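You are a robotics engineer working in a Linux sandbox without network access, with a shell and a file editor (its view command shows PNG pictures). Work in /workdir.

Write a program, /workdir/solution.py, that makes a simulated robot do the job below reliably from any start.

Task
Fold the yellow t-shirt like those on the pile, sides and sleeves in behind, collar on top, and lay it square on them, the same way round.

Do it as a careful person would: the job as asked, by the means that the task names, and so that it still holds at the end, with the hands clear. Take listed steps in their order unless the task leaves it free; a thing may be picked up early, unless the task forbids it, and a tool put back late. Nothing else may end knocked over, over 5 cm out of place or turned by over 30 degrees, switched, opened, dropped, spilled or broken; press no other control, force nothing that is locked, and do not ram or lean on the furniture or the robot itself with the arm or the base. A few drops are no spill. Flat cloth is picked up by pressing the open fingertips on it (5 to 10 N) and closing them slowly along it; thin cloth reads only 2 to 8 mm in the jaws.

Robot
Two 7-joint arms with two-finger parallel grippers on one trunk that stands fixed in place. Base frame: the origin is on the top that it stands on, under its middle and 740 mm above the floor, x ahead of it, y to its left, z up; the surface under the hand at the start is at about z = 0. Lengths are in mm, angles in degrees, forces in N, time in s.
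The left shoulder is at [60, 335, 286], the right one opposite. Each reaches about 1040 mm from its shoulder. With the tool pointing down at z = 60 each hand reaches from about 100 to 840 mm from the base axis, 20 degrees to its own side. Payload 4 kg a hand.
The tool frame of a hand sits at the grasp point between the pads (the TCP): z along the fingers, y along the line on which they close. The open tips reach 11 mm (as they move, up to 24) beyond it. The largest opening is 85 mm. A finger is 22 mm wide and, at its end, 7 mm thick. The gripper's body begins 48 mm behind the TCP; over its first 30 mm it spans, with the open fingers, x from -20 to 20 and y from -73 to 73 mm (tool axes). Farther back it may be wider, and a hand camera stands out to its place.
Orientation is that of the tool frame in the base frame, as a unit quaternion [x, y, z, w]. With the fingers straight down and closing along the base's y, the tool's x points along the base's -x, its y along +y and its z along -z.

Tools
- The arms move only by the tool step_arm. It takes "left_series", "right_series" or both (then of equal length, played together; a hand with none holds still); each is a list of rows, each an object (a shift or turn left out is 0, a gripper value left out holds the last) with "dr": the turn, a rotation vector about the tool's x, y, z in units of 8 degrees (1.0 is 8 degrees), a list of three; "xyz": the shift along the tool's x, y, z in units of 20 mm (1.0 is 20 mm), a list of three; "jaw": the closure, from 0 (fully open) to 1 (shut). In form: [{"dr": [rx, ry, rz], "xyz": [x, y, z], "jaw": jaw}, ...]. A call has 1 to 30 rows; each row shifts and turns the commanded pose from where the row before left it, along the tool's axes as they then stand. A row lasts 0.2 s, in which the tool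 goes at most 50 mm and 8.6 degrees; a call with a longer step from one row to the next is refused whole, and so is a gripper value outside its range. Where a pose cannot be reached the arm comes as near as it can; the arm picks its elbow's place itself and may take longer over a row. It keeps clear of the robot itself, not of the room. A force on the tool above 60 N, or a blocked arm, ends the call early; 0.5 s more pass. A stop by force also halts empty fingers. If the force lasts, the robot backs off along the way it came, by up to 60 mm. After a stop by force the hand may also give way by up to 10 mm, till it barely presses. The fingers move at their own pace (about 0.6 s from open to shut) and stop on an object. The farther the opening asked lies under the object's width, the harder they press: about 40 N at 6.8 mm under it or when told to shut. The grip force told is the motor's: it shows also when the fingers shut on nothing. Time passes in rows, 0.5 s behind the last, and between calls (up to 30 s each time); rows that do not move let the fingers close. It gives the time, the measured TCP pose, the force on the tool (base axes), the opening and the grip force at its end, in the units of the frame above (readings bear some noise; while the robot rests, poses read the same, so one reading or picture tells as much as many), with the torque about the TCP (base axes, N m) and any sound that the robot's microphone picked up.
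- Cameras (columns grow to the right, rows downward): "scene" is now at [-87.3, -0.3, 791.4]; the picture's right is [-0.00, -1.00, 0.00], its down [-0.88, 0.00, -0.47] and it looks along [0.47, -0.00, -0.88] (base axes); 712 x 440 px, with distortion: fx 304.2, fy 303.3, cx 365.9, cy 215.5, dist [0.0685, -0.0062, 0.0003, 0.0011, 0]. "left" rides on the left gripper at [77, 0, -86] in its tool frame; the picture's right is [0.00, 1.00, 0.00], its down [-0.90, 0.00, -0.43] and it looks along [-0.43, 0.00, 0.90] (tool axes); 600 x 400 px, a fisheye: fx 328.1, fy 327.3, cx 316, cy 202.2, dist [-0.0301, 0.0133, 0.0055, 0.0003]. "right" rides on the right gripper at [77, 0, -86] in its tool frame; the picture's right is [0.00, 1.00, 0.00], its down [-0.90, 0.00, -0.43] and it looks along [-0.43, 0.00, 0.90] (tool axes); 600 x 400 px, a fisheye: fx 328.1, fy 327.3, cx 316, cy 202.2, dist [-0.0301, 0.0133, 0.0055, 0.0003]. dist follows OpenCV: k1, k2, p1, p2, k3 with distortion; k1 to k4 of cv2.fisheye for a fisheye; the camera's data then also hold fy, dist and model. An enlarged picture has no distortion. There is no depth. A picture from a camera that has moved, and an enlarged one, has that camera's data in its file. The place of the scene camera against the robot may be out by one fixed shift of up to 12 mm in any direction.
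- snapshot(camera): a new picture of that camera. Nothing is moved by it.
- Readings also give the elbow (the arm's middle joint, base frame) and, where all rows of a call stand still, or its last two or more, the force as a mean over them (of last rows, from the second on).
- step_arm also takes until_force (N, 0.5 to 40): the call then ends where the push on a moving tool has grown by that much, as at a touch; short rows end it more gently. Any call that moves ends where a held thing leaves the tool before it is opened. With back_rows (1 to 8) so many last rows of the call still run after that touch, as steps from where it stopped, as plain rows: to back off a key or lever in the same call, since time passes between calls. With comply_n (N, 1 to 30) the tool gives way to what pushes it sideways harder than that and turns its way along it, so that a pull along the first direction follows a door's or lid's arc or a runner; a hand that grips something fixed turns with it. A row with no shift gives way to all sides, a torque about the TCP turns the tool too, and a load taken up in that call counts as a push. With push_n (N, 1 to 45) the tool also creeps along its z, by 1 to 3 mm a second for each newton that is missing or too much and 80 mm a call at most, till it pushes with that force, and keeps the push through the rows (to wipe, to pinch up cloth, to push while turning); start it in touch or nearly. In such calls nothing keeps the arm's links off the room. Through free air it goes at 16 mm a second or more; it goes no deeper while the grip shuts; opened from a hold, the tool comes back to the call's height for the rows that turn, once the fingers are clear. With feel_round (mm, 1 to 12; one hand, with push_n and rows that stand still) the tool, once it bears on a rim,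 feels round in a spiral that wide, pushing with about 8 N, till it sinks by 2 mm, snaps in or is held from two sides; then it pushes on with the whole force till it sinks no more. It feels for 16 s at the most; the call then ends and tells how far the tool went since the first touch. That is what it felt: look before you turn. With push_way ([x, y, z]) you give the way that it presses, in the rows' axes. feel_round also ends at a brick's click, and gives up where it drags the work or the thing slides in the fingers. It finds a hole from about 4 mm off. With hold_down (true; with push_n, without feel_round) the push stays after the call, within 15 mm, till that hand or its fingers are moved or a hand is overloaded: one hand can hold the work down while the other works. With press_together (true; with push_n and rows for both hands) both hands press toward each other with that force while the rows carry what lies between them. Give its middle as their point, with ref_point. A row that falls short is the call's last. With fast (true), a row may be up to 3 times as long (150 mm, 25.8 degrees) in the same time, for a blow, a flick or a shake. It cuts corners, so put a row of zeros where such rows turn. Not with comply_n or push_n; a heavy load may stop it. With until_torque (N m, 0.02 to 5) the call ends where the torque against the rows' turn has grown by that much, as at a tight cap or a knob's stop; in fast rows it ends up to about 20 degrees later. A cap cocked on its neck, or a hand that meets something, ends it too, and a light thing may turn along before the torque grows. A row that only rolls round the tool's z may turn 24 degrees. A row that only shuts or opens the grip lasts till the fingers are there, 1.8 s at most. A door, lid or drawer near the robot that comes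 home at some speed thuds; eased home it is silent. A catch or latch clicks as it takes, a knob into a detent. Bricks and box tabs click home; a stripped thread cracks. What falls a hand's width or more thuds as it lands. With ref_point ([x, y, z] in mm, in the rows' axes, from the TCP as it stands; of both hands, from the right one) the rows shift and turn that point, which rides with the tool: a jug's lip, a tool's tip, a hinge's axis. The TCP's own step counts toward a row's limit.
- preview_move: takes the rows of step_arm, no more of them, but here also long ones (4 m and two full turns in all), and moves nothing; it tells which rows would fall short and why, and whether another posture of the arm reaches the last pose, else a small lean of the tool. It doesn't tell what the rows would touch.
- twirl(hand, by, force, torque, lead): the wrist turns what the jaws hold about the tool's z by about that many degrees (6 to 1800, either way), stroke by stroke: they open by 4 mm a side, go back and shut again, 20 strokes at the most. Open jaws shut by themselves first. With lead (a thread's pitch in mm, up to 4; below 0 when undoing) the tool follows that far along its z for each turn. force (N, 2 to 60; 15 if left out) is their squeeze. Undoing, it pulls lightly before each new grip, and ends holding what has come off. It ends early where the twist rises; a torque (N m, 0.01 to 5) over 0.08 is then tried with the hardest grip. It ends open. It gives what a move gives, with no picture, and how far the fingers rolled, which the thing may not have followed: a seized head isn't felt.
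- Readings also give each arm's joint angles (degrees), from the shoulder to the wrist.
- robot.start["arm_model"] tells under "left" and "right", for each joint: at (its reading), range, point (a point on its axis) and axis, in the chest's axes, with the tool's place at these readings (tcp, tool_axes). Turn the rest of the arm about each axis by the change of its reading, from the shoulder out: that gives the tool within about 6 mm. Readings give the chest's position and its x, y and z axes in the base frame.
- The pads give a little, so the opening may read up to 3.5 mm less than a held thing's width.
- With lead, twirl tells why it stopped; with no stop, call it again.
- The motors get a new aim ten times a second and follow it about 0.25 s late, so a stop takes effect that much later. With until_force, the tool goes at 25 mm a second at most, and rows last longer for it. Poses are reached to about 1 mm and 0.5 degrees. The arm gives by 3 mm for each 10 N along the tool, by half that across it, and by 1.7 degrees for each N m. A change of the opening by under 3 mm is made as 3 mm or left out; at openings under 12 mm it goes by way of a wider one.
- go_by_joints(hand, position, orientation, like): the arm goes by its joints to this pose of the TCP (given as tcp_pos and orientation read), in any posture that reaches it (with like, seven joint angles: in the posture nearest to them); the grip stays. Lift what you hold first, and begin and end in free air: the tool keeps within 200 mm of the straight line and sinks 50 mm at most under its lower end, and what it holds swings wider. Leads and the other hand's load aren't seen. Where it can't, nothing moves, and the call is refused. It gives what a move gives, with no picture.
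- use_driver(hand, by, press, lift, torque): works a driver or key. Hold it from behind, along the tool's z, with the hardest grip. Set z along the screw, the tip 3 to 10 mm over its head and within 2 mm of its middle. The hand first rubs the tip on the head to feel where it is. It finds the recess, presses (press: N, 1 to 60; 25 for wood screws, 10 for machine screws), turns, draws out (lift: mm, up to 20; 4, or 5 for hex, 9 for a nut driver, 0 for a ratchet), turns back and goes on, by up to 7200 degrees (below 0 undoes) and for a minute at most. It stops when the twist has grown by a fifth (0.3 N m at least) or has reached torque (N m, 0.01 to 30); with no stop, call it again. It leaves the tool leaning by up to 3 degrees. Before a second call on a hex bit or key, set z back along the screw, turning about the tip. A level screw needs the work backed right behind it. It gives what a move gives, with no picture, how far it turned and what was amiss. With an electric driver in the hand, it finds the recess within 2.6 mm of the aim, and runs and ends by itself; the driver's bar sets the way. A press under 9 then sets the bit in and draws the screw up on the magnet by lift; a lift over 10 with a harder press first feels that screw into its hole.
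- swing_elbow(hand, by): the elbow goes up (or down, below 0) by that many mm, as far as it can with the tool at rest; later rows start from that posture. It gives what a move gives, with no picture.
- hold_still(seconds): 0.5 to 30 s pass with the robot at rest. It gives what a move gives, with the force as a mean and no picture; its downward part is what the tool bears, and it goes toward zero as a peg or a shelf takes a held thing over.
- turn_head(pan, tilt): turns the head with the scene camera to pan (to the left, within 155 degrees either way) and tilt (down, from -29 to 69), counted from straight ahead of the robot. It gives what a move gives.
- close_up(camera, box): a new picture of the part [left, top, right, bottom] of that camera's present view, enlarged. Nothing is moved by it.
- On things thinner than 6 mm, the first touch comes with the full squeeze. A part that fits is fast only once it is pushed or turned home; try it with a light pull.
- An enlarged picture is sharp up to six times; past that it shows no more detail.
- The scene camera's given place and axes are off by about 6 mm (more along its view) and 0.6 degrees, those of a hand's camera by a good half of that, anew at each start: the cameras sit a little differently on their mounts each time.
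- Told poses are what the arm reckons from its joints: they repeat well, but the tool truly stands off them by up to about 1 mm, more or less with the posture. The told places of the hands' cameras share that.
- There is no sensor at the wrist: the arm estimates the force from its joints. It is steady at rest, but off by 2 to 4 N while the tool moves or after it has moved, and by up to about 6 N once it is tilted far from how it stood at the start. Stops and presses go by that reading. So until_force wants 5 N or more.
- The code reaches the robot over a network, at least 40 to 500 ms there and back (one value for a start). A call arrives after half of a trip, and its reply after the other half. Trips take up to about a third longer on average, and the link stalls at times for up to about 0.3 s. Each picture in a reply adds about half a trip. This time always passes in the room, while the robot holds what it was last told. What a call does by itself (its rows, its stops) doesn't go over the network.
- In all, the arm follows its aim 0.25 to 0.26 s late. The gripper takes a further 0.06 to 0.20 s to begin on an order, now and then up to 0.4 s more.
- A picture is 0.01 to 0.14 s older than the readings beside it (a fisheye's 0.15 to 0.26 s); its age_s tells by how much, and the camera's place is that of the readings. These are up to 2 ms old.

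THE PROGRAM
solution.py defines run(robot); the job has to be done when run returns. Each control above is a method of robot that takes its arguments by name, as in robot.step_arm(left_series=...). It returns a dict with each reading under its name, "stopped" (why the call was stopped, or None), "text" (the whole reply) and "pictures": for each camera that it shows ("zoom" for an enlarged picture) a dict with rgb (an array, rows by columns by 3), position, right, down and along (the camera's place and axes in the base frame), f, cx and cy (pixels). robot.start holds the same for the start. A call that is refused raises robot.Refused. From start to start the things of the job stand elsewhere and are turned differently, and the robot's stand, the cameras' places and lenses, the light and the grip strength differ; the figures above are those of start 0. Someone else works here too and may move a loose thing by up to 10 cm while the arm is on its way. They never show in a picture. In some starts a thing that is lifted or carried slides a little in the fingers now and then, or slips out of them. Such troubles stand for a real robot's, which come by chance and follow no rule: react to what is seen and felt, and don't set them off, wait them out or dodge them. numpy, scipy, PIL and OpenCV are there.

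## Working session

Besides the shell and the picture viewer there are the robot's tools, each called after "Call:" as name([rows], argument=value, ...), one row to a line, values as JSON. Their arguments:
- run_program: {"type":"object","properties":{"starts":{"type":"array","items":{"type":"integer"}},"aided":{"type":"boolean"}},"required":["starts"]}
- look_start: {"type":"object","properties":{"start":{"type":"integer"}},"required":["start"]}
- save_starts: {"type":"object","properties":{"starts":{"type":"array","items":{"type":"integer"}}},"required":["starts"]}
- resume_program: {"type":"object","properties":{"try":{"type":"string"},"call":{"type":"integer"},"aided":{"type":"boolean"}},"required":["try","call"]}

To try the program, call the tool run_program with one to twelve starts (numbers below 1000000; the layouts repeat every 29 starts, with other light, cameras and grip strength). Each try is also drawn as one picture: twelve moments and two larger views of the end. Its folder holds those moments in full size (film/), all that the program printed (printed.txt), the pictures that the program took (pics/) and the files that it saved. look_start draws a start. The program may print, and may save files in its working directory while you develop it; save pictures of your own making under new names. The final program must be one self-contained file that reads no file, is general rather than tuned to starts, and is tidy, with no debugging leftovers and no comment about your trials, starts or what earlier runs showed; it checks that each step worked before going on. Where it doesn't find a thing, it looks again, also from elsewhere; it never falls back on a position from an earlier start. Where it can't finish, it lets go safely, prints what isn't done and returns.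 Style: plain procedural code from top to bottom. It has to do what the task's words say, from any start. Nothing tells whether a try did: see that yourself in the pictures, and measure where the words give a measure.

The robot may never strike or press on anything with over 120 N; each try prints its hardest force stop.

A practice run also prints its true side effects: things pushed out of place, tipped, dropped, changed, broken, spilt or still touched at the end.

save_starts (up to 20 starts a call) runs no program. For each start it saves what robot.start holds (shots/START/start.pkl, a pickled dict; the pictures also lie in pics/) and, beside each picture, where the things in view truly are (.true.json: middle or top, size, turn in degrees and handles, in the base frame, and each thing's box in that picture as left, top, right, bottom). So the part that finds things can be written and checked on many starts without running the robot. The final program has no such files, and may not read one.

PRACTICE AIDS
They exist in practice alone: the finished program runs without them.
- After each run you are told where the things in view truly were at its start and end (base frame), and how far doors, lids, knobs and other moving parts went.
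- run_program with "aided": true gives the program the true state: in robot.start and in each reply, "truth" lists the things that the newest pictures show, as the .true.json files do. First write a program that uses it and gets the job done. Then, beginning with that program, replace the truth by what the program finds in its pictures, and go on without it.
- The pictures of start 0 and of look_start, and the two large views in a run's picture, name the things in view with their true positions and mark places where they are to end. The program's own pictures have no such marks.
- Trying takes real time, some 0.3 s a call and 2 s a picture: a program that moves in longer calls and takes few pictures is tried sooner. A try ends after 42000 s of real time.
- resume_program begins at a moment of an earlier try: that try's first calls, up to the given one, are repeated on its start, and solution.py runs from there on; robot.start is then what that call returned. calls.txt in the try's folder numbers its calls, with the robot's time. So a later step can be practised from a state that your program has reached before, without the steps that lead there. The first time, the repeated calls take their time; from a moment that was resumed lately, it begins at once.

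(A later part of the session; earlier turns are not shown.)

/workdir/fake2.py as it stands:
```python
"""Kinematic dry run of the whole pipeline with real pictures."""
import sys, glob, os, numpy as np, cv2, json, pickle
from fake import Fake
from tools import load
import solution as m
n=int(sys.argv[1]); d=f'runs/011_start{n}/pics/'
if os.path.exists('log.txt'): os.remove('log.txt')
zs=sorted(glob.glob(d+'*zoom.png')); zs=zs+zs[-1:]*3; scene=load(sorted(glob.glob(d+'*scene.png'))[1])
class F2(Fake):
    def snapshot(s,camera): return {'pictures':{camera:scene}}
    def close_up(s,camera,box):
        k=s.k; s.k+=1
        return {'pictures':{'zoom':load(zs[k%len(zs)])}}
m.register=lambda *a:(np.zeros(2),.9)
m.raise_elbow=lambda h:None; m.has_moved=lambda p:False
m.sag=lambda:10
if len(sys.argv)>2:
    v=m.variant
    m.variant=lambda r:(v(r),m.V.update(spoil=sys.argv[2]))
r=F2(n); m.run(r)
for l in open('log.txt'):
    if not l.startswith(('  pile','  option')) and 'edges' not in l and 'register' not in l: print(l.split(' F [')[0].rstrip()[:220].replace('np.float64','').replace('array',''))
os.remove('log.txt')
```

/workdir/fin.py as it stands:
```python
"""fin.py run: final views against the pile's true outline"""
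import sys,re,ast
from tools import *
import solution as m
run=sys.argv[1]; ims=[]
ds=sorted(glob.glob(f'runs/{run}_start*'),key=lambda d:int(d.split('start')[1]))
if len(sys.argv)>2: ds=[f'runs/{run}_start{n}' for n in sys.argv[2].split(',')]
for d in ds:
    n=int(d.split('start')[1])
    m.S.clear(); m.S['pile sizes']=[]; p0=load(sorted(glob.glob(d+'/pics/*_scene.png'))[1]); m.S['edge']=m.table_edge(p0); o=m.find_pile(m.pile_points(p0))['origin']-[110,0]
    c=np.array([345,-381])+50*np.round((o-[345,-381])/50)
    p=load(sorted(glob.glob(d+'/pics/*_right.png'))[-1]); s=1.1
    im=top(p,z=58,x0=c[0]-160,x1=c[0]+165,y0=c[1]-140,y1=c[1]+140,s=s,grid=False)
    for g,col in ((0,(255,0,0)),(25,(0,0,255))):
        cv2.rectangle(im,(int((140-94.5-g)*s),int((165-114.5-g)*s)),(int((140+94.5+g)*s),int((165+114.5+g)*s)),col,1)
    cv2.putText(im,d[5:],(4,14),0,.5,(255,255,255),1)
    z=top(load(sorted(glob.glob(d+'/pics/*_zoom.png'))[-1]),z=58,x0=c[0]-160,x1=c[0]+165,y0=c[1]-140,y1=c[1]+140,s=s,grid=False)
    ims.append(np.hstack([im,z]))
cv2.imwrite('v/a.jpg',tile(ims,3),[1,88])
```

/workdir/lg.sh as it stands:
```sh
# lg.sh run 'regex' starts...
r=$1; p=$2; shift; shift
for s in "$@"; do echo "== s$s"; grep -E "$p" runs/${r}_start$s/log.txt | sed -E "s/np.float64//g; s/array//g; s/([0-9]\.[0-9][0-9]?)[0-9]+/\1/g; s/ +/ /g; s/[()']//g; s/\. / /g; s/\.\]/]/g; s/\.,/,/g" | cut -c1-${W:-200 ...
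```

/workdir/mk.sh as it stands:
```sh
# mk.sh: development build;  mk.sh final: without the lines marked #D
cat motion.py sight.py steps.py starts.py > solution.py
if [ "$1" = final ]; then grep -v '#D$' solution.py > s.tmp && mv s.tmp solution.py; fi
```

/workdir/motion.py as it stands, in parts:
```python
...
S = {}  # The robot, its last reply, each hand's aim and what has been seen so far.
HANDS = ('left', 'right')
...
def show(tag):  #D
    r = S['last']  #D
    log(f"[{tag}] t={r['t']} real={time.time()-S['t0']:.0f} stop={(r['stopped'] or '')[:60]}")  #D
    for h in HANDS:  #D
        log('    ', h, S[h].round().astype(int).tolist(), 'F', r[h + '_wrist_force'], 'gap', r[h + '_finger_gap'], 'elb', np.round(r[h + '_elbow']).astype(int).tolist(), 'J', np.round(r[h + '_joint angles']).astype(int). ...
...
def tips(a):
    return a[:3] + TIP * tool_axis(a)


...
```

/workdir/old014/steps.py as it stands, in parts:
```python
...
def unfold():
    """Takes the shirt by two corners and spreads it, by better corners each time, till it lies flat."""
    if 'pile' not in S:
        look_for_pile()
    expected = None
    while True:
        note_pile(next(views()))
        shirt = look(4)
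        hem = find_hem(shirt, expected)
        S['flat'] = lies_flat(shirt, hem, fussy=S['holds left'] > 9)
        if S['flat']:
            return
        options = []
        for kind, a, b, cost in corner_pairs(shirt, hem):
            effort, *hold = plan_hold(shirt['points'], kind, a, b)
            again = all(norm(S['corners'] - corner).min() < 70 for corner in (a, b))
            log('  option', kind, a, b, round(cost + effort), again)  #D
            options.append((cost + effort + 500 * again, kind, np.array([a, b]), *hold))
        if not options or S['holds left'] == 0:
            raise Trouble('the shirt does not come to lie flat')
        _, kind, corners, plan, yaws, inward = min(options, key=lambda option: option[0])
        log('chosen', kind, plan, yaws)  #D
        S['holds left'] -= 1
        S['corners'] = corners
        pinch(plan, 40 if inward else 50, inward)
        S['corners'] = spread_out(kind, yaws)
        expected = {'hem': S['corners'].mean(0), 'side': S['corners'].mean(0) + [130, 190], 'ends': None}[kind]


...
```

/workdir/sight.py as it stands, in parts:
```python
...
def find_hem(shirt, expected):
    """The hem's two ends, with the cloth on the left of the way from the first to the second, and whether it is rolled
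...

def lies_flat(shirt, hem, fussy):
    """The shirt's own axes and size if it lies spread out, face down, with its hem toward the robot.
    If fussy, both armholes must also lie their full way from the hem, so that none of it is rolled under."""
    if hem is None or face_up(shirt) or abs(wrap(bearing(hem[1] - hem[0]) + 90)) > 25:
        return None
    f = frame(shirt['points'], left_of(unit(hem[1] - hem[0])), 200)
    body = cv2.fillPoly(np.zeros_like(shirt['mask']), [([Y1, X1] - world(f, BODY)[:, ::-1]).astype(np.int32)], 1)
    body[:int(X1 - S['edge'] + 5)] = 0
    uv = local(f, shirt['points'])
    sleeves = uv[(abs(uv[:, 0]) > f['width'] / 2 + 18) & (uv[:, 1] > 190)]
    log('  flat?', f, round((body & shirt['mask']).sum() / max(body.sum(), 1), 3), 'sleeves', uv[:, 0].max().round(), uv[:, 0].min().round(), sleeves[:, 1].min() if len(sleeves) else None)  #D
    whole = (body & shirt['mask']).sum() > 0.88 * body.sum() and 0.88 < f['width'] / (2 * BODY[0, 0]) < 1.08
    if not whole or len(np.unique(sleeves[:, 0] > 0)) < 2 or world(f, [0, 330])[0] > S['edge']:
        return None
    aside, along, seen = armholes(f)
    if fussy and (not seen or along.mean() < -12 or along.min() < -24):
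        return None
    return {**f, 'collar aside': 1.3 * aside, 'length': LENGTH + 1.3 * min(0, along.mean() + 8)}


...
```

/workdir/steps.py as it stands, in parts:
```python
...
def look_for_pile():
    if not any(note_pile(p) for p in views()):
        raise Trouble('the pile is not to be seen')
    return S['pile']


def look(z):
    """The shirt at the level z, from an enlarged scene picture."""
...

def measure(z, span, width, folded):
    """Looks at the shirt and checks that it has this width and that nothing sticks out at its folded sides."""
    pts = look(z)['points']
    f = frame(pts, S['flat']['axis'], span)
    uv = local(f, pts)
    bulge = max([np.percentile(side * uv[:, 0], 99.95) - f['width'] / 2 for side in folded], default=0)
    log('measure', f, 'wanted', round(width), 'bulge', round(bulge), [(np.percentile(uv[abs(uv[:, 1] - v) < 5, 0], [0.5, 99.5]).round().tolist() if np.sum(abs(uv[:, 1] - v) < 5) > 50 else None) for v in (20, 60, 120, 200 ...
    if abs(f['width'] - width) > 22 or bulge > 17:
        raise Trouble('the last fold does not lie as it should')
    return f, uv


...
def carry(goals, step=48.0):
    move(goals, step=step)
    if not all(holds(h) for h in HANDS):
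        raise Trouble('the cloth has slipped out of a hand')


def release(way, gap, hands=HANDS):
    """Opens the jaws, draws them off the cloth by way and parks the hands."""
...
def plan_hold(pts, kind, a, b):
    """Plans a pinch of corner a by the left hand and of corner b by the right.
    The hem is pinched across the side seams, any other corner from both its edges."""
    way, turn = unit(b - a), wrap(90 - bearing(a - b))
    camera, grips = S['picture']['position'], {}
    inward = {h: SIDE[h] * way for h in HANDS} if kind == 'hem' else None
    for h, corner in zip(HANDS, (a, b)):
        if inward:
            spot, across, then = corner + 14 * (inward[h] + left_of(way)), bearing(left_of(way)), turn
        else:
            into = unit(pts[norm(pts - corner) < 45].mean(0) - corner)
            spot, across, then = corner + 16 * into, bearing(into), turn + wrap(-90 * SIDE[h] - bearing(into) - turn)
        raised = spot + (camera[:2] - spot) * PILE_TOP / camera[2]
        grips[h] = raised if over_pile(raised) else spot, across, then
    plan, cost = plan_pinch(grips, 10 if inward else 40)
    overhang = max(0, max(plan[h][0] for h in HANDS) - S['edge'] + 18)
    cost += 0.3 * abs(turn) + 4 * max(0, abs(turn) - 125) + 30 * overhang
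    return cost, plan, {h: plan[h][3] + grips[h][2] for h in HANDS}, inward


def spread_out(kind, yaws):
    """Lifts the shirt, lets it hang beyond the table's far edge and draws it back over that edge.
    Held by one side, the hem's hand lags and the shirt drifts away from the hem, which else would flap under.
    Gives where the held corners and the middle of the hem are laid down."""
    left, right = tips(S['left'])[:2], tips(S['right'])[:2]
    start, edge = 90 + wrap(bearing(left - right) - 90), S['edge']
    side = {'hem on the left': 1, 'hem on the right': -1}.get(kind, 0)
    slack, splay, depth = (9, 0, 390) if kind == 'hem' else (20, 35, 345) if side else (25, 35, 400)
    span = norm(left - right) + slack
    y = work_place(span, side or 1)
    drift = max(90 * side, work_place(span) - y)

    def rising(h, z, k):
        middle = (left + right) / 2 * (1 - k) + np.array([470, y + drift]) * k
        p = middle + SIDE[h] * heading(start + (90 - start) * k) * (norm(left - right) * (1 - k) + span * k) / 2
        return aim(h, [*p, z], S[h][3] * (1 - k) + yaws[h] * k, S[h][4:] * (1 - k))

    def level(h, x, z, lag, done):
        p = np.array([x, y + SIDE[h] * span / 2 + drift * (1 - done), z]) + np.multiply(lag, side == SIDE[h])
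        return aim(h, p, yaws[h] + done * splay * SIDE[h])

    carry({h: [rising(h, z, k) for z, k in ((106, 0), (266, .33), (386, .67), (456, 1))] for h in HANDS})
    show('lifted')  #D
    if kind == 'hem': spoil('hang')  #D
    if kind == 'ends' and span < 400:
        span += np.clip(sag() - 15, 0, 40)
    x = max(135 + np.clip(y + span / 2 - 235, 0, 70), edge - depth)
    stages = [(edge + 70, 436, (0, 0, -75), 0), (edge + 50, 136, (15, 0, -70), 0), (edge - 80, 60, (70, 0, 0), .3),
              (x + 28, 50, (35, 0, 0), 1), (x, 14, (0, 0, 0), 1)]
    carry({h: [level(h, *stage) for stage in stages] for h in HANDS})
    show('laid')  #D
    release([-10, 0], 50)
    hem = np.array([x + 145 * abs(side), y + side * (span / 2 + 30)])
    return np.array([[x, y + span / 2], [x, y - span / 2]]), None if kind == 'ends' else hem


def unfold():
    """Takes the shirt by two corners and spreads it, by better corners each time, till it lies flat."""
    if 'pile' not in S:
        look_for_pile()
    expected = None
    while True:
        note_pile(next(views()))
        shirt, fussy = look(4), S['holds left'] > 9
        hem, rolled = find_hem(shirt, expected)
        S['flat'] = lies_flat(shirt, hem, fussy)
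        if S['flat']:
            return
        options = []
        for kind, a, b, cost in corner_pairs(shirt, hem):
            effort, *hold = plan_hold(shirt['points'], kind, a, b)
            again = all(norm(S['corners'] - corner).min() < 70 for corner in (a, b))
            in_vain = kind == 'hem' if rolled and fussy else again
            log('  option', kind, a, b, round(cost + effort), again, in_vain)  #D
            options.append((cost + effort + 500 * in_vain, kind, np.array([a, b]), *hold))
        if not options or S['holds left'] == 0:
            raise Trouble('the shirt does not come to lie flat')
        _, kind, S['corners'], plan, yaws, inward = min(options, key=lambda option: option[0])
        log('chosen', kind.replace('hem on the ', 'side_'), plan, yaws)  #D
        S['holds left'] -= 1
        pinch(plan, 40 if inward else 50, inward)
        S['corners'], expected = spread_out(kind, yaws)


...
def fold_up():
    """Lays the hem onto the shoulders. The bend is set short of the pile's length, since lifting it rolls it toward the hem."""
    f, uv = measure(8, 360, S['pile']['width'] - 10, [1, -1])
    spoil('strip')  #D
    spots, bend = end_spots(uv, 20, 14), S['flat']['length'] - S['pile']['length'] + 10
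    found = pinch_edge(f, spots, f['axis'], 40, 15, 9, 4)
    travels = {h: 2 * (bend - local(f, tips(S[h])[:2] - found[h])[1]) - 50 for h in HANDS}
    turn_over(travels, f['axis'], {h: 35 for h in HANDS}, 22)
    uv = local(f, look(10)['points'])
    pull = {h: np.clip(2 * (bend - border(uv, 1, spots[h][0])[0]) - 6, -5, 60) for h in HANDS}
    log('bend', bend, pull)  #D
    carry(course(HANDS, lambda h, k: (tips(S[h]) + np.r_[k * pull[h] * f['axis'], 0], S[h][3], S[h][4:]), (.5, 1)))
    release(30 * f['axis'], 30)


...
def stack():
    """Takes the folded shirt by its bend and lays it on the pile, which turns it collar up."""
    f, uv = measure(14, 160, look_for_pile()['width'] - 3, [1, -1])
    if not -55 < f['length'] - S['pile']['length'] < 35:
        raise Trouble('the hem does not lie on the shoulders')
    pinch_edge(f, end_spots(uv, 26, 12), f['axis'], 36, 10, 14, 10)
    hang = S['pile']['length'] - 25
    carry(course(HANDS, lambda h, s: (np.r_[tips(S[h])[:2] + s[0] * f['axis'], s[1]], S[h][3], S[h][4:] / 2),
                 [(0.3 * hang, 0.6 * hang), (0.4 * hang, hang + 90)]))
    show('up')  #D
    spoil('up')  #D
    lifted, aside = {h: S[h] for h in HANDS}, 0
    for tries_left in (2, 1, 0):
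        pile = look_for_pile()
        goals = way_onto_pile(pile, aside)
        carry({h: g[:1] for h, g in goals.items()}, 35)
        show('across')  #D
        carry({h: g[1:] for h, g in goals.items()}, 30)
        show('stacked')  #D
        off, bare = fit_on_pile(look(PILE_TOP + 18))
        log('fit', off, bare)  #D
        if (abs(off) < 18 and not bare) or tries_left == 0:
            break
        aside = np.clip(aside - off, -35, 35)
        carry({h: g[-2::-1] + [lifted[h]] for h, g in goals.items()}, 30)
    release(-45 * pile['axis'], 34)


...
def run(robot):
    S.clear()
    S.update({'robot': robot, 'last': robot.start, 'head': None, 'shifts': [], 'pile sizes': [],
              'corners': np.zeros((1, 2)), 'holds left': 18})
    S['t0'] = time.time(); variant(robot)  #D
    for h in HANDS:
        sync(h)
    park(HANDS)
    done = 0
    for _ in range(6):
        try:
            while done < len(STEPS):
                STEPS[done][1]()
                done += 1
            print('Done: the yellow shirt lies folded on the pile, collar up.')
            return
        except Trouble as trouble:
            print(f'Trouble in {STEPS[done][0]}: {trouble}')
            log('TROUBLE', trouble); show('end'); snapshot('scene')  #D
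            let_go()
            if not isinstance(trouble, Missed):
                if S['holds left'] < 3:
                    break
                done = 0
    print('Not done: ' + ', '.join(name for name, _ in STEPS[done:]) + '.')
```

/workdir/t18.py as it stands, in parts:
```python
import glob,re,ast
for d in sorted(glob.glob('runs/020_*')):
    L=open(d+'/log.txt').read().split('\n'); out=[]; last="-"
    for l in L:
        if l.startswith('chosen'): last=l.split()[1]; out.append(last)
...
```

View /workdir/v/a.jpg

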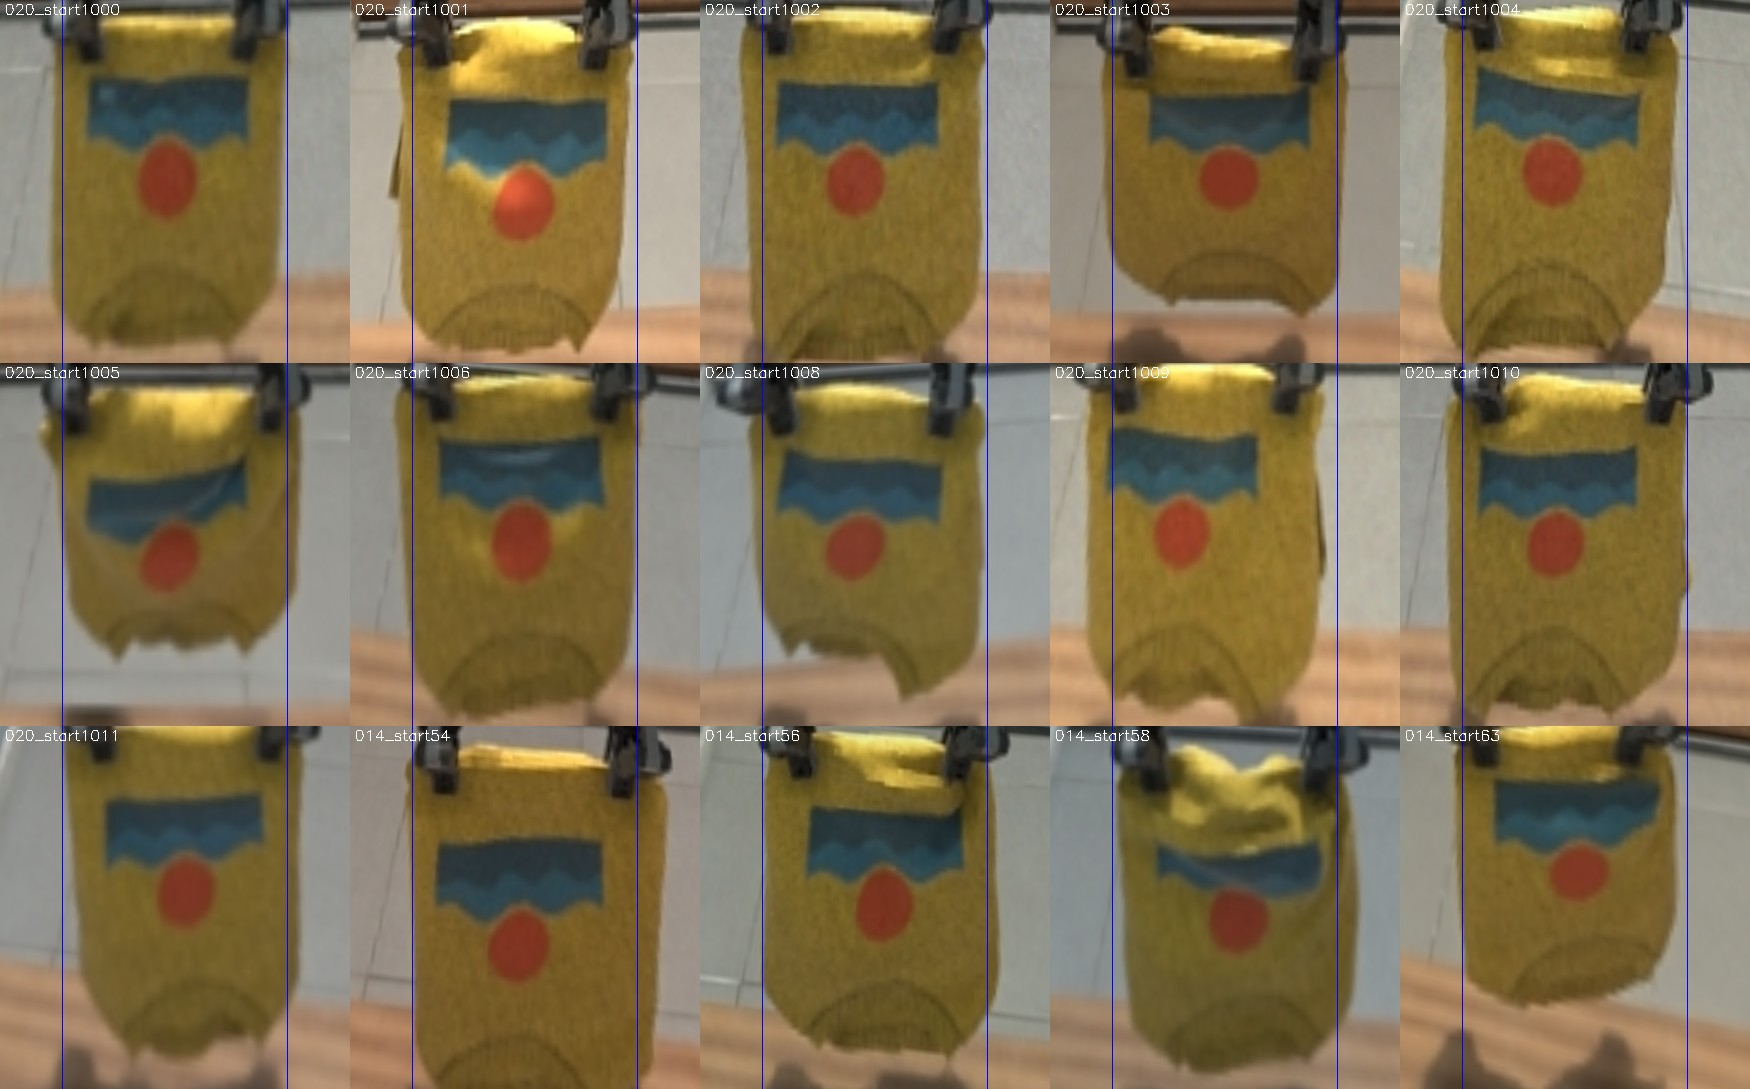

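```bash
cd /workdir; mkdir -p old020; cp motion.py sight.py steps.py old020/; python - <<'E'
def sub(f,old,new):
    s=open(f).read(); assert s.count(old)==1,(f,old,s.count(old)); open(f,'w').write(s.replace(old,new))
sub('steps.py',"cost += 0.3 * abs(turn) + 4 * max(0, abs(turn) - 125) + 30 * overhang","crossed_arms = max(0, abs(turn) - 105)\n    cost += 0.3 * abs(turn) + 15 * crossed_arms + 30 * overhang")
sub('steps.py',"    slack, splay, depth = (9, 0, 390) if kind == 'hem' else (20, 35, 345) if side else (25, 35, 400)\n","    slack, splay = (9, 0) if kind == 'hem' else (20, 35) if side else (25, 35)\n")
sub('steps.py','''    x = max(135 + np.clip(y + span / 2 - 235, 0, 70), edge - depth)
    stages = [(edge + 70, 436, (0, 0, -75), 0), (edge + 50, 136, (15, 0, -70), 0), (edge - 80, 60, (70, 0, 0), .3),
              (x + 28, 50, (35, 0, 0), 1), (x, 14, (0, 0, 0), 1)]
    carry({h: [level(h, *stage) for stage in stages] for h in HANDS})
    show('laid')  #D
    release([-10, 0], 50)
    hem = np.array([x + 145 * abs(side), y + side * (span / 2 + 30)])
    return np.array([[x, y + span / 2], [x, y - span / 2]]), None if kind == 'ends' else hem
''','''    clear_of_shoulder = 135 + np.clip(y + span / 2 - 235, 0, 70) - 55 * (side > 0)
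    x, behind = max(120, clear_of_shoulder, edge - 390), (55, 0, 0)
    stages = [(edge + 70, 436, (0, 0, -75), 0), (edge + 50, 136, (15, 0, -70), 0), (edge - 80, 60, behind, .3),
              (x + 28, 50, behind, 1), (x, 14, behind, 1)]
    carry({h: [level(h, *stage) for stage in stages] for h in HANDS})
    show('laid')  #D
    corners = np.array([tips(S[h])[:2] for h in HANDS])
    release([-10, 0], 50)
    return corners, None if kind == 'ends' else corners.mean(0) + [160 * abs(side), side * (span / 2 + 30)]
''')
sub('steps.py','''        shirt, fussy = look(4), S['holds left'] > 9
        hem, rolled = find_hem(shirt, expected)
        S['flat'] = lies_flat(shirt, hem, fussy)
''','''        shirt = look(4)
        hem, rolled = find_hem(shirt, expected)
        S['flat'] = lies_flat(shirt, hem)
''')
sub('steps.py',"if rolled and fussy else again","if rolled and fussy() else again")
sub('sight.py','''def lies_flat(shirt, hem, fussy):
    """The shirt's own axes and size if it lies spread out, face down, with its hem toward the robot.
    If fussy, both armholes must also lie their full way from the hem, so that none of it is rolled under."""
''','''def fussy():
    """Small flaws are put right as long as there are holds enough left to begin anew."""
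    return S['holds left'] > 8


def lies_flat(shirt, hem):
    """The shirt's own axes and size if it lies spread out, face down, with its hem toward the robot.
    If fussy, both armholes must also lie their full way from the hem, so that it is neither rolled under nor askew."""
''')
sub('sight.py',"if fussy and (not seen or along.mean() < -12 or along.min() < -24):","if fussy() and (not seen or along.mean() < -12 or np.ptp(along) > 22):")
sub('steps.py','''def measure(z, span, width, folded):
    """Looks at the shirt and checks that it has this width and that nothing sticks out at its folded sides."""
''','''def measure(z, span, width, folded, limit=17):
    """Looks at the shirt and checks that it has this width and that nothing sticks out at its folded sides."""
''')
sub('steps.py',"if abs(f['width'] - width) > 22 or bulge > 17:","if abs(f['width'] - width) > 22 or bulge > (limit if fussy() else 22):")
sub('steps.py',"measure(8, 360, S['pile']['width'] - 10, [1, -1])","measure(8, 360, S['pile']['width'] - 7, [1, -1], 15)")
sub('steps.py',"measure(14, 160, look_for_pile()['width'] - 3, [1, -1])","measure(14, 160, look_for_pile()['width'] + 3, [1, -1], 9)")
sub('steps.py',"'holds left': 18}","'holds left': 24}")
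sub('steps.py',"for _ in range(6):","for _ in range(9):")
E
sh mk.sh; python fake2.py 18 | grep -A2 -E "laid|TIGHT|STRAIN|POST|Done|Trouble" | cut -c1-150 | head -30; python fake2.py 3 | grep -A2 -E "laid|TIGHT|STRAIN|POST|Done|Trouble" | cut -c1-150 | head -40; python - <<'E'
print([(n,n%29) for n in range(1012,1045)])
E
```

```text
Done: the yellow shirt lies folded on the pile, collar up.
{'spoil': None}
  head 0 52
--
[laid] t=15.1 real=1 stop=
     left [137, 144, 38, -55, -6, 10]
     right [136, -124, 38, 55, -2, -8]
--
[laid] t=34.5 real=3 stop=
     left [180, 157, 38, -55, -6, 8]
     right [124, -151, 37, 55, -6, -12]
--
[laid] t=52.5 real=4 stop=
     left [137, 128, 38, 0, -4, 8]
     right [137, -109, 38, 2, -4, -4]
Trouble in folding its hem up: the last fold does not lie as it should
Trouble in folding its hem up: the last fold does not lie as it should
Trouble in folding its hem up: the last fold does not lie as it should
Trouble in folding its hem up: the last fold does not lie as it should
Trouble in folding its hem up: the last fold does not lie as it should
Not done: folding its hem up, laying it on the pile, confirming that it lies neatly there.
{'spoil': None}
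--
[laid] t=15.5 real=1 stop=
     left [194, 210, 37, -55, -14, 8]
     right [188, -58, 38, 55, 0, 0]
--
[laid] t=35.5 real=3 stop=
     left [246, 229, 38, -55, -8, 6]
     right [188, -76, 38, 55, 0, 0]
--
[laid] t=54.1 real=4 stop=
     left [190, 197, 37, 0, -6, 14]
     right [188, -48, 38, 0, 0, 0]
--
[laid] t=99.8 real=7 stop=
     left [247, 247, 38, -55, -10, 6]
     right [188, -95, 38, 55, 0, 0]
--
[laid] t=119.8 real=8 stop=
     left [247, 247, 38, -55, -10, 6]
     right [188, -95, 38, 55, 0, 0]
--
[laid] t=137.6 real=9 stop=
     left [194, 210, 37, -55, -14, 8]
     right [188, -58, 38, 55, 0, 0]
--
[laid] t=157.6 real=10 stop=
     left [246, 229, 38, -55, -8, 6]
     right [188, -76, 38, 55, 0, 0]
--
[laid] t=176.2 real=12 stop=
     left [190, 197, 37, 0, -6, 14]
     right [188, -48, 38, 0, 0, 0]
--
[(1012, 26), (1013, 27), (1014, 28), (1015, 0), (1016, 1), (1017, 2), (1018, 3), (1019, 4), (1020, 5), (1021, 6), (1022, 7), (1023, 8), (1024, 9), (1025, 10), (1026, 11), (1027, 12), (1028, 13), (1029, 14), (1030, 15), (1031, 16), (1032, 17), (1033, 18), (1034, 19), (1035, 20), (1036, 21), (1037, 22), (1038, 23), (1039, 24), (1040, 25), (1041, 26), (1042, 27), (1043, 28), (1044, 0)]
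```

Call:
run_program(starts=[1012,1013,1014,1015,1016,1017,1018,1019,1020,1021,1022,1036])

```text
start 1012: the program ran to its end; ended at 251 s after 113 calls; force stops 0; side effects: none; picture: runs/022_start1012/film.png
truly, at the start (base frame, mm): yellow t-shirt middle [192.0, -84.0, 26.0], its own corners (two of the hem, then the upper outer ends) [[173.0, -81.0, 1.0], [218.0, -130.0, 1.0], [247.0, -161.0, 5.0], [112.0, -26.0, 1.0]], the middle of its top edge [216.0, -196.0, 1.0], 24% lying open; folded red t-shirt middle [295.0, -431.0, 31.0], turned 91.0 degrees; folded teal t-shirt middle [285.0, -435.0, 10.0], turned 89.0 degrees
truly, at the end (base frame, mm): yellow t-shirt middle [314.0, -432.0, 57.0], its own corners (two of the hem, then the upper outer ends) [[234.0, -456.0, 48.0], [232.0, -405.0, 50.0], [259.0, -384.0, 61.0], [253.0, -469.0, 53.0]], the middle of its top edge [195.0, -413.0, 43.0], 27% lying open; folded red t-shirt middle [295.0, -431.0, 31.0], turned 91.0 degrees; folded teal t-shirt middle [285.0, -435.0, 10.0], turned 89.0 degrees
Done: the yellow shirt lies folded on the pile, collar up.

start 1013: the program ran to its end; ended at 330 s after 141 calls; force stops 0; side effects: none; picture: runs/022_start1013/film.png
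truly, at the start (base frame, mm): yellow t-shirt middle [203.0, 83.0, 26.0], its own corners (two of the hem, then the upper outer ends) [[186.0, 93.0, 1.0], [210.0, 30.0, 1.0], [225.0, -9.0, 5.0], [150.0, 167.0, 1.0]], the middle of its top edge [184.0, -30.0, 1.0], 24% lying open; folded red t-shirt middle [295.0, -331.0, 31.0], turned 91.0 degrees; folded teal t-shirt middle [285.0, -335.0, 10.0], turned 89.0 degrees
truly, at the end (base frame, mm): yellow t-shirt middle [310.0, -339.0, 56.0], its own corners (two of the hem, then the upper outer ends) [[240.0, -383.0, 49.0], [235.0, -320.0, 45.0], [248.0, -289.0, 59.0], [250.0, -374.0, 62.0]], the middle of its top edge [185.0, -335.0, 43.0], 29% lying open; folded red t-shirt middle [295.0, -331.0, 31.0], turned 91.0 degrees; folded teal t-shirt middle [285.0, -335.0, 10.0], turned 89.0 degrees
Done: the yellow shirt lies folded on the pile, collar up.

start 1014: the program ran to its end; ended at 240 s after 112 calls; force stops 0; side effects: none; picture: runs/022_start1014/film.png
truly, at the start (base frame, mm): yellow t-shirt middle [195.0, 109.0, 26.0], its own corners (two of the hem, then the upper outer ends) [[178.0, 117.0, 1.0], [210.0, 58.0, 1.0], [230.0, 21.0, 5.0], [132.0, 185.0, 1.0]], the middle of its top edge [191.0, -6.0, 1.0], 24% lying open
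truly, at the end (base frame, mm): yellow t-shirt middle [305.0, -327.0, 57.0], its own corners (two of the hem, then the upper outer ends) [[239.0, -390.0, 45.0], [239.0, -272.0, 51.0], [241.0, -262.0, 57.0], [243.0, -375.0, 52.0]], the middle of its top edge [180.0, -317.0, 42.0], 31% lying open; folded red t-shirt middle [295.0, -331.0, 31.0], turned 91.0 degrees; folded teal t-shirt middle [285.0, -335.0, 10.0], turned 89.0 degrees
Done: the yellow shirt lies folded on the pile, collar up.

start 1015: the program ran to its end; ended at 558 s after 282 calls; force stops 1, the hardest at 67 N; side effects: none; picture: runs/022_start1015/film.png
truly, at the start (base frame, mm): yellow t-shirt middle [316.0, -20.0, 26.0], its own corners (two of the hem, then the upper outer ends) [[299.0, -13.0, 1.0], [329.0, -72.0, 1.0], [348.0, -110.0, 5.0], [255.0, 57.0, 1.0]], the middle of its top edge [309.0, -135.0, 1.0], 24% lying open; folded red t-shirt middle [345.0, -381.0, 31.0], turned 91.0 degrees; folded teal t-shirt middle [335.0, -385.0, 10.0], turned 89.0 degrees
truly, at the end (base frame, mm): yellow t-shirt middle [360.0, -372.0, 57.0], its own corners (two of the hem, then the upper outer ends) [[270.0, -397.0, 43.0], [296.0, -321.0, 47.0], [324.0, -298.0, 48.0], [290.0, -379.0, 55.0]], the middle of its top edge [240.0, -346.0, 43.0], 28% lying open; folded red t-shirt middle [344.0, -371.0, 31.0], turned 84.0 degrees; folded teal t-shirt middle [314.0, -377.0, 10.0], turned 85.0 degrees
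Trouble in confirming that it lies neatly there: the shirt does not lie neatly on the pile
Trouble in spreading the shirt out: stopped in row 2 (right hand): the force on the tool passed its limit at 67 N (the readings are from after the stop); the commanded pose is now the measured one
Done: the yellow shirt lies folded on the pile, collar up.

start 1016: the program ran to its end; ended at 234 s after 113 calls; force stops 0; side effects: none; picture: runs/022_start1016/film.png
truly, at the start (base frame, mm): yellow t-shirt middle [212.0, 24.0, 26.0], its own corners (two of the hem, then the upper outer ends) [[193.0, 25.0, 1.0], [243.0, -19.0, 1.0], [275.0, -47.0, 5.0], [127.0, 74.0, 1.0]], the middle of its top edge [248.0, -85.0, 1.0], 24% lying open; folded red t-shirt middle [345.0, -331.0, 31.0], turned 91.0 degrees; folded teal t-shirt middle [335.0, -335.0, 10.0], turned 89.0 degrees
truly, at the end (base frame, mm): yellow t-shirt middle [358.0, -326.0, 56.0], its own corners (two of the hem, then the upper outer ends) [[277.0, -372.0, 52.0], [286.0, -290.0, 53.0], [290.0, -273.0, 52.0], [304.0, -370.0, 52.0]], the middle of its top edge [237.0, -333.0, 43.0], 29% lying open; folded red t-shirt middle [345.0, -331.0, 31.0], turned 91.0 degrees; folded teal t-shirt middle [335.0, -335.0, 10.0], turned 89.0 degrees
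Done: the yellow shirt lies folded on the pile, collar up.

start 1017: the program ran to its end; ended at 359 s after 182 calls; force stops 0; side effects: none; picture: runs/022_start1017/film.png
truly, at the start (base frame, mm): yellow t-shirt middle [198.0, -53.0, 26.0], its own corners (two of the hem, then the upper outer ends) [[179.0, -55.0, 1.0], [234.0, -93.0, 1.0], [269.0, -116.0, 5.0], [107.0, -15.0, 1.0]], the middle of its top edge [247.0, -158.0, 1.0], 24% lying open; folded red t-shirt middle [295.0, -431.0, 31.0], turned 91.0 degrees; folded teal t-shirt middle [285.0, -435.0, 10.0], turned 89.0 degrees
truly, at the end (base frame, mm): yellow t-shirt middle [318.0, -432.0, 57.0], its own corners (two of the hem, then the upper outer ends) [[224.0, -457.0, 46.0], [254.0, -407.0, 46.0], [249.0, -369.0, 46.0], [265.0, -458.0, 58.0]], the middle of its top edge [197.0, -440.0, 43.0], 27% lying open; folded red t-shirt middle [295.0, -431.0, 31.0], turned 91.0 degrees; folded teal t-shirt middle [285.0, -435.0, 10.0], turned 89.0 degrees
Trouble in folding its left side in: the fingers did not catch the cloth
Done: the yellow shirt lies folded on the pile, collar up.

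start 1018: the program ran to its end; ended at 256 s after 114 calls; force stops 0; side effects: none; picture: runs/022_start1018/film.png
truly, at the start (base frame, mm): yellow t-shirt middle [279.0, 152.0, 26.0], its own corners (two of the hem, then the upper outer ends) [[263.0, 162.0, 1.0], [285.0, 99.0, 1.0], [300.0, 60.0, 5.0], [228.0, 237.0, 1.0]], the middle of its top edge [258.0, 39.0, 1.0], 24% lying open; folded red t-shirt middle [345.0, -281.0, 31.0], turned 91.0 degrees; folded teal t-shirt middle [335.0, -285.0, 10.0], turned 89.0 degrees
truly, at the end (base frame, mm): yellow t-shirt middle [358.0, -280.0, 59.0], its own corners (two of the hem, then the upper outer ends) [[281.0, -316.0, 43.0], [294.0, -221.0, 46.0], [294.0, -241.0, 52.0], [300.0, -349.0, 57.0]], the middle of its top edge [237.0, -282.0, 43.0], 29% lying open; folded red t-shirt middle [345.0, -281.0, 31.0], turned 91.0 degrees; folded teal t-shirt middle [335.0, -285.0, 10.0], turned 89.0 degrees
Done: the yellow shirt lies folded on the pile, collar up.

start 1019: the program ran to its end; ended at 248 s after 112 calls; force stops 0; side effects: none; picture: runs/022_start1019/film.png
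truly, at the start (base frame, mm): yellow t-shirt middle [191.0, -75.0, 26.0], its own corners (two of the hem, then the upper outer ends) [[172.0, -71.0, 1.0], [214.0, -123.0, 1.0], [241.0, -156.0, 5.0], [115.0, -12.0, 1.0]], the middle of its top edge [207.0, -189.0, 1.0], 24% lying open; folded red t-shirt middle [295.0, -431.0, 31.0], turned 91.0 degrees; folded teal t-shirt middle [285.0, -435.0, 10.0], turned 89.0 degrees
truly, at the end (base frame, mm): yellow t-shirt middle [314.0, -428.0, 57.0], its own corners (two of the hem, then the upper outer ends) [[233.0, -448.0, 51.0], [247.0, -399.0, 56.0], [254.0, -370.0, 59.0], [260.0, -465.0, 54.0]], the middle of its top edge [194.0, -418.0, 43.0], 27% lying open; folded red t-shirt middle [295.0, -431.0, 31.0], turned 91.0 degrees; folded teal t-shirt middle [285.0, -435.0, 10.0], turned 89.0 degrees
Done: the yellow shirt lies folded on the pile, collar up.

start 1020: the program ran to its end; ended at 309 s after 127 calls; force stops 0; side effects: none; picture: runs/022_start1020/film.png
truly, at the start (base frame, mm): yellow t-shirt middle [238.0, -9.0, 26.0], its own corners (two of the hem, then the upper outer ends) [[223.0, 3.0, 1.0], [236.0, -63.0, 1.0], [244.0, -104.0, 5.0], [200.0, 82.0, 1.0]], the middle of its top edge [199.0, -118.0, 1.0], 23% lying open; folded red t-shirt middle [345.0, -381.0, 31.0], turned 91.0 degrees; folded teal t-shirt middle [335.0, -385.0, 10.0], turned 89.0 degrees
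truly, at the end (base frame, mm): yellow t-shirt middle [366.0, -383.0, 56.0], its own corners (two of the hem, then the upper outer ends) [[287.0, -414.0, 54.0], [280.0, -353.0, 49.0], [316.0, -346.0, 62.0], [321.0, -438.0, 60.0]], the middle of its top edge [252.0, -380.0, 46.0], 28% lying open; folded red t-shirt middle [345.0, -381.0, 31.0], turned 91.0 degrees; folded teal t-shirt middle [335.0, -385.0, 10.0], turned 89.0 degrees
Done: the yellow shirt lies folded on the pile, collar up.

start 1021: the program ran to its end; ended at 246 s after 113 calls; force stops 0; side effects: none; picture: runs/022_start1021/film.png
truly, at the start (base frame, mm): yellow t-shirt middle [315.0, 12.0, 26.0], its own corners (two of the hem, then the upper outer ends) [[297.0, 15.0, 1.0], [343.0, -34.0, 1.0], [372.0, -64.0, 5.0], [235.0, 69.0, 1.0]], the middle of its top edge [342.0, -100.0, 1.0], 24% lying open; folded red t-shirt middle [345.0, -381.0, 31.0], turned 91.0 degrees; folded teal t-shirt middle [335.0, -385.0, 10.0], turned 89.0 degrees
truly, at the end (base frame, mm): yellow t-shirt middle [362.0, -388.0, 56.0], its own corners (two of the hem, then the upper outer ends) [[280.0, -410.0, 53.0], [277.0, -357.0, 49.0], [292.0, -351.0, 60.0], [307.0, -424.0, 59.0]], the middle of its top edge [243.0, -397.0, 45.0], 29% lying open; folded red t-shirt middle [345.0, -381.0, 31.0], turned 91.0 degrees; folded teal t-shirt middle [335.0, -385.0, 10.0], turned 89.0 degrees
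Done: the yellow shirt lies folded on the pile, collar up.

start 1022: the program ran to its end; ended at 271 s after 113 calls; force stops 0; side effects: none; picture: runs/022_start1022/film.png
truly, at the start (base frame, mm): yellow t-shirt middle [305.0, 137.0, 26.0], its own corners (two of the hem, then the upper outer ends) [[287.0, 143.0, 1.0], [322.0, 86.0, 1.0], [344.0, 51.0, 5.0], [237.0, 209.0, 1.0]], the middle of its top edge [307.0, 22.0, 1.0], 24% lying open; folded red t-shirt middle [345.0, -281.0, 31.0], turned 91.0 degrees; folded teal t-shirt middle [335.0, -285.0, 10.0], turned 89.0 degrees
truly, at the end (base frame, mm): yellow t-shirt middle [359.0, -281.0, 56.0], its own corners (two of the hem, then the upper outer ends) [[280.0, -328.0, 48.0], [282.0, -261.0, 53.0], [305.0, -223.0, 59.0], [295.0, -322.0, 56.0]], the middle of its top edge [244.0, -270.0, 43.0], 28% lying open; folded red t-shirt middle [345.0, -281.0, 31.0], turned 91.0 degrees; folded teal t-shirt middle [335.0, -285.0, 10.0], turned 89.0 degrees
Done: the yellow shirt lies folded on the pile, collar up.

start 1036: the program ran to its end; ended at 224 s after 112 calls; force stops 0; side effects: none; picture: runs/022_start1036/film.png
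truly, at the start (base frame, mm): yellow t-shirt middle [181.0, 75.0, 26.0], its own corners (two of the hem, then the upper outer ends) [[162.0, 74.0, 1.0], [216.0, 35.0, 1.0], [251.0, 11.0, 5.0], [91.0, 115.0, 1.0]], the middle of its top edge [228.0, -30.0, 1.0], 24% lying open; folded red t-shirt middle [295.0, -281.0, 31.0], turned 91.0 degrees; folded teal t-shirt middle [285.0, -285.0, 10.0], turned 89.0 degrees
truly, at the end (base frame, mm): yellow t-shirt middle [303.0, -285.0, 57.0], its own corners (two of the hem, then the upper outer ends) [[227.0, -329.0, 50.0], [231.0, -263.0, 52.0], [237.0, -238.0, 61.0], [257.0, -311.0, 54.0]], the middle of its top edge [187.0, -274.0, 43.0], 28% lying open; folded red t-shirt middle [295.0, -281.0, 31.0], turned 91.0 degrees; folded teal t-shirt middle [285.0, -285.0, 10.0], turned 89.0 degrees
Done: the yellow shirt lies folded on the pile, collar up.
```

```bash
cd /workdir; sed -i 's/runs\/020_/runs\/022_/' t18.py; python t18.py; W=200 sh lg.sh 022 'TROUBLE|fit|final|OFF' 1012 1013 1014 1015 1016 1017 1018 1019 1020 1021 1022 1036; python fin.py 022
```

```text
1012 ends side_left [19.1 len279 y195] hem [17.4 len278 y12] [-7 -8]
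1013 ends side_left [19.3 len320 y191] hem [19.5 len292 y-1] [40  7] side_left [19.8 len320 y202] hem [20.3 len299 y19] [20 12]
1014 ends side_left [19.7 len293 y220] hem [17.3 len289 y36] [ -9 -15]
1015 ends side_left [19.6 len282 y188] hem [20.7 len279 y18] [-2 15] [0.7 len224 y-522] ends ends side_left [21.1 len181 y136] ends hem [19.3 len259 y24] side_left [18.5 len299 y162] hem [19.3 len310 y5] [10 -2]
1016 ends side_left [17.4 len308 y209] hem [19.3 len304 y23] [4 5]
1017 ends side_left [19.9 len291 y166] hem [18.9 len281 y18] [-19  13] side_left [19.6 len307 y154] hem [18.1 len275 y10] [-11  21] side_right [19.1 len312 y-158] hem [20.4 len302 y15] [11  7]
1018 ends side_left [17.7 len307 y260] hem [18.5 len260 y97] [ 0 13]
1019 ends side_left [14.3 len316 y188] hem [15.6 len295 y2] [6 6]
1020 ends side_right [12.3 len318 y54] side_left [19.1 len316 y180] hem [19.6 len288 y15] [-4 16]
1021 ends side_left [18.1 len292 y186] hem [18.9 len288 y7] [0 9]
1022 ends side_left [15.9 len310 y236] hem [16.6 len276 y83] [ 0 13]
1036 ends side_left [16.1 len317 y268] hem [19.2 len305 y62] [8 7]
== s1012
fit -8.25 False
final -7.92 False [ 9.9 12.4 6.2 7.8] True
== s1013
fit 10.22 False
final 10.47 False [-7.6 15.6 5.2 22.8] True
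== s1014
fit -8.31 False
final -8.26 False [23.3 14.1 -4.6 22.9] True
== s1015
fit -0.16 False
final -0.18 False [26.2 21.1 -5.5 41.9] True
TROUBLE the shirt does not lie neatly on the pile
 OFF 18 1 None t: 235.6 | left_tcp_pos: [245.7, -280.2, 61.4] | left_orientation: [0.90, -0.42, 0.00, 0.00] | left_wrist_force: [-0.6, 0.2, 0.9] | left_wrist_torque: [-0.1, -0.1, 0.0] | left_finger_ga
 OFF 11 1 stopped in row 2 right hand: the force on the tool passed its limit at 67 N the readings are from after the stop; the commanded pose is now the measured one t: 236.7 | left_tcp_pos: [243.9, 
TROUBLE stopped in row 2 right hand: the force on the tool passed its limit at 67 N the readings are from after the stop; the commanded pose is now the measured one
fit -2.37 False
final -1.92 False [ 6 11.4 3.7 24.9] True
== s1016
fit -7.02 False
final -6.67 False [13.8 4.5 -2.6 20.6] True
== s1017
TROUBLE the fingers did not catch the cloth
fit -1.23 False
final -1.14 False [ 2.7 6.6 11 13.1] True
== s1018
 OFF 129 11 None t: 140.1 | left_tcp_pos: [499.8, 56.8, 34.4] | left_orientation: [0.95, -0.02, -0.2, -0.20] | left_wrist_force: [2.2, 0.7, -0.1] | left_wrist_torque: [-0.1, 0.3, 0.1] | left_finger_ga
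fit -0.78 False
final -0.39 False [ 4.9 3.9 2.7 18.7] True
== s1019
fit -6.71 False
final -6.34 False [ 6.7 5.6 3 13.9] True
== s1020
fit 1.62 False
final 1.33 False [4.7 8.4 7.5 6.5] True
== s1021
fit 5.24 False
final 6.12 False [-0.8 16.4 6.1 18.2] True
== s1022
fit -1.82 False
final -1.82 False [ 9.7 10 0.7 11.8] True
== s1036
fit 2.00 False
final 1.60 False [ 7.5 15.1 -0.7 18.6] True
```

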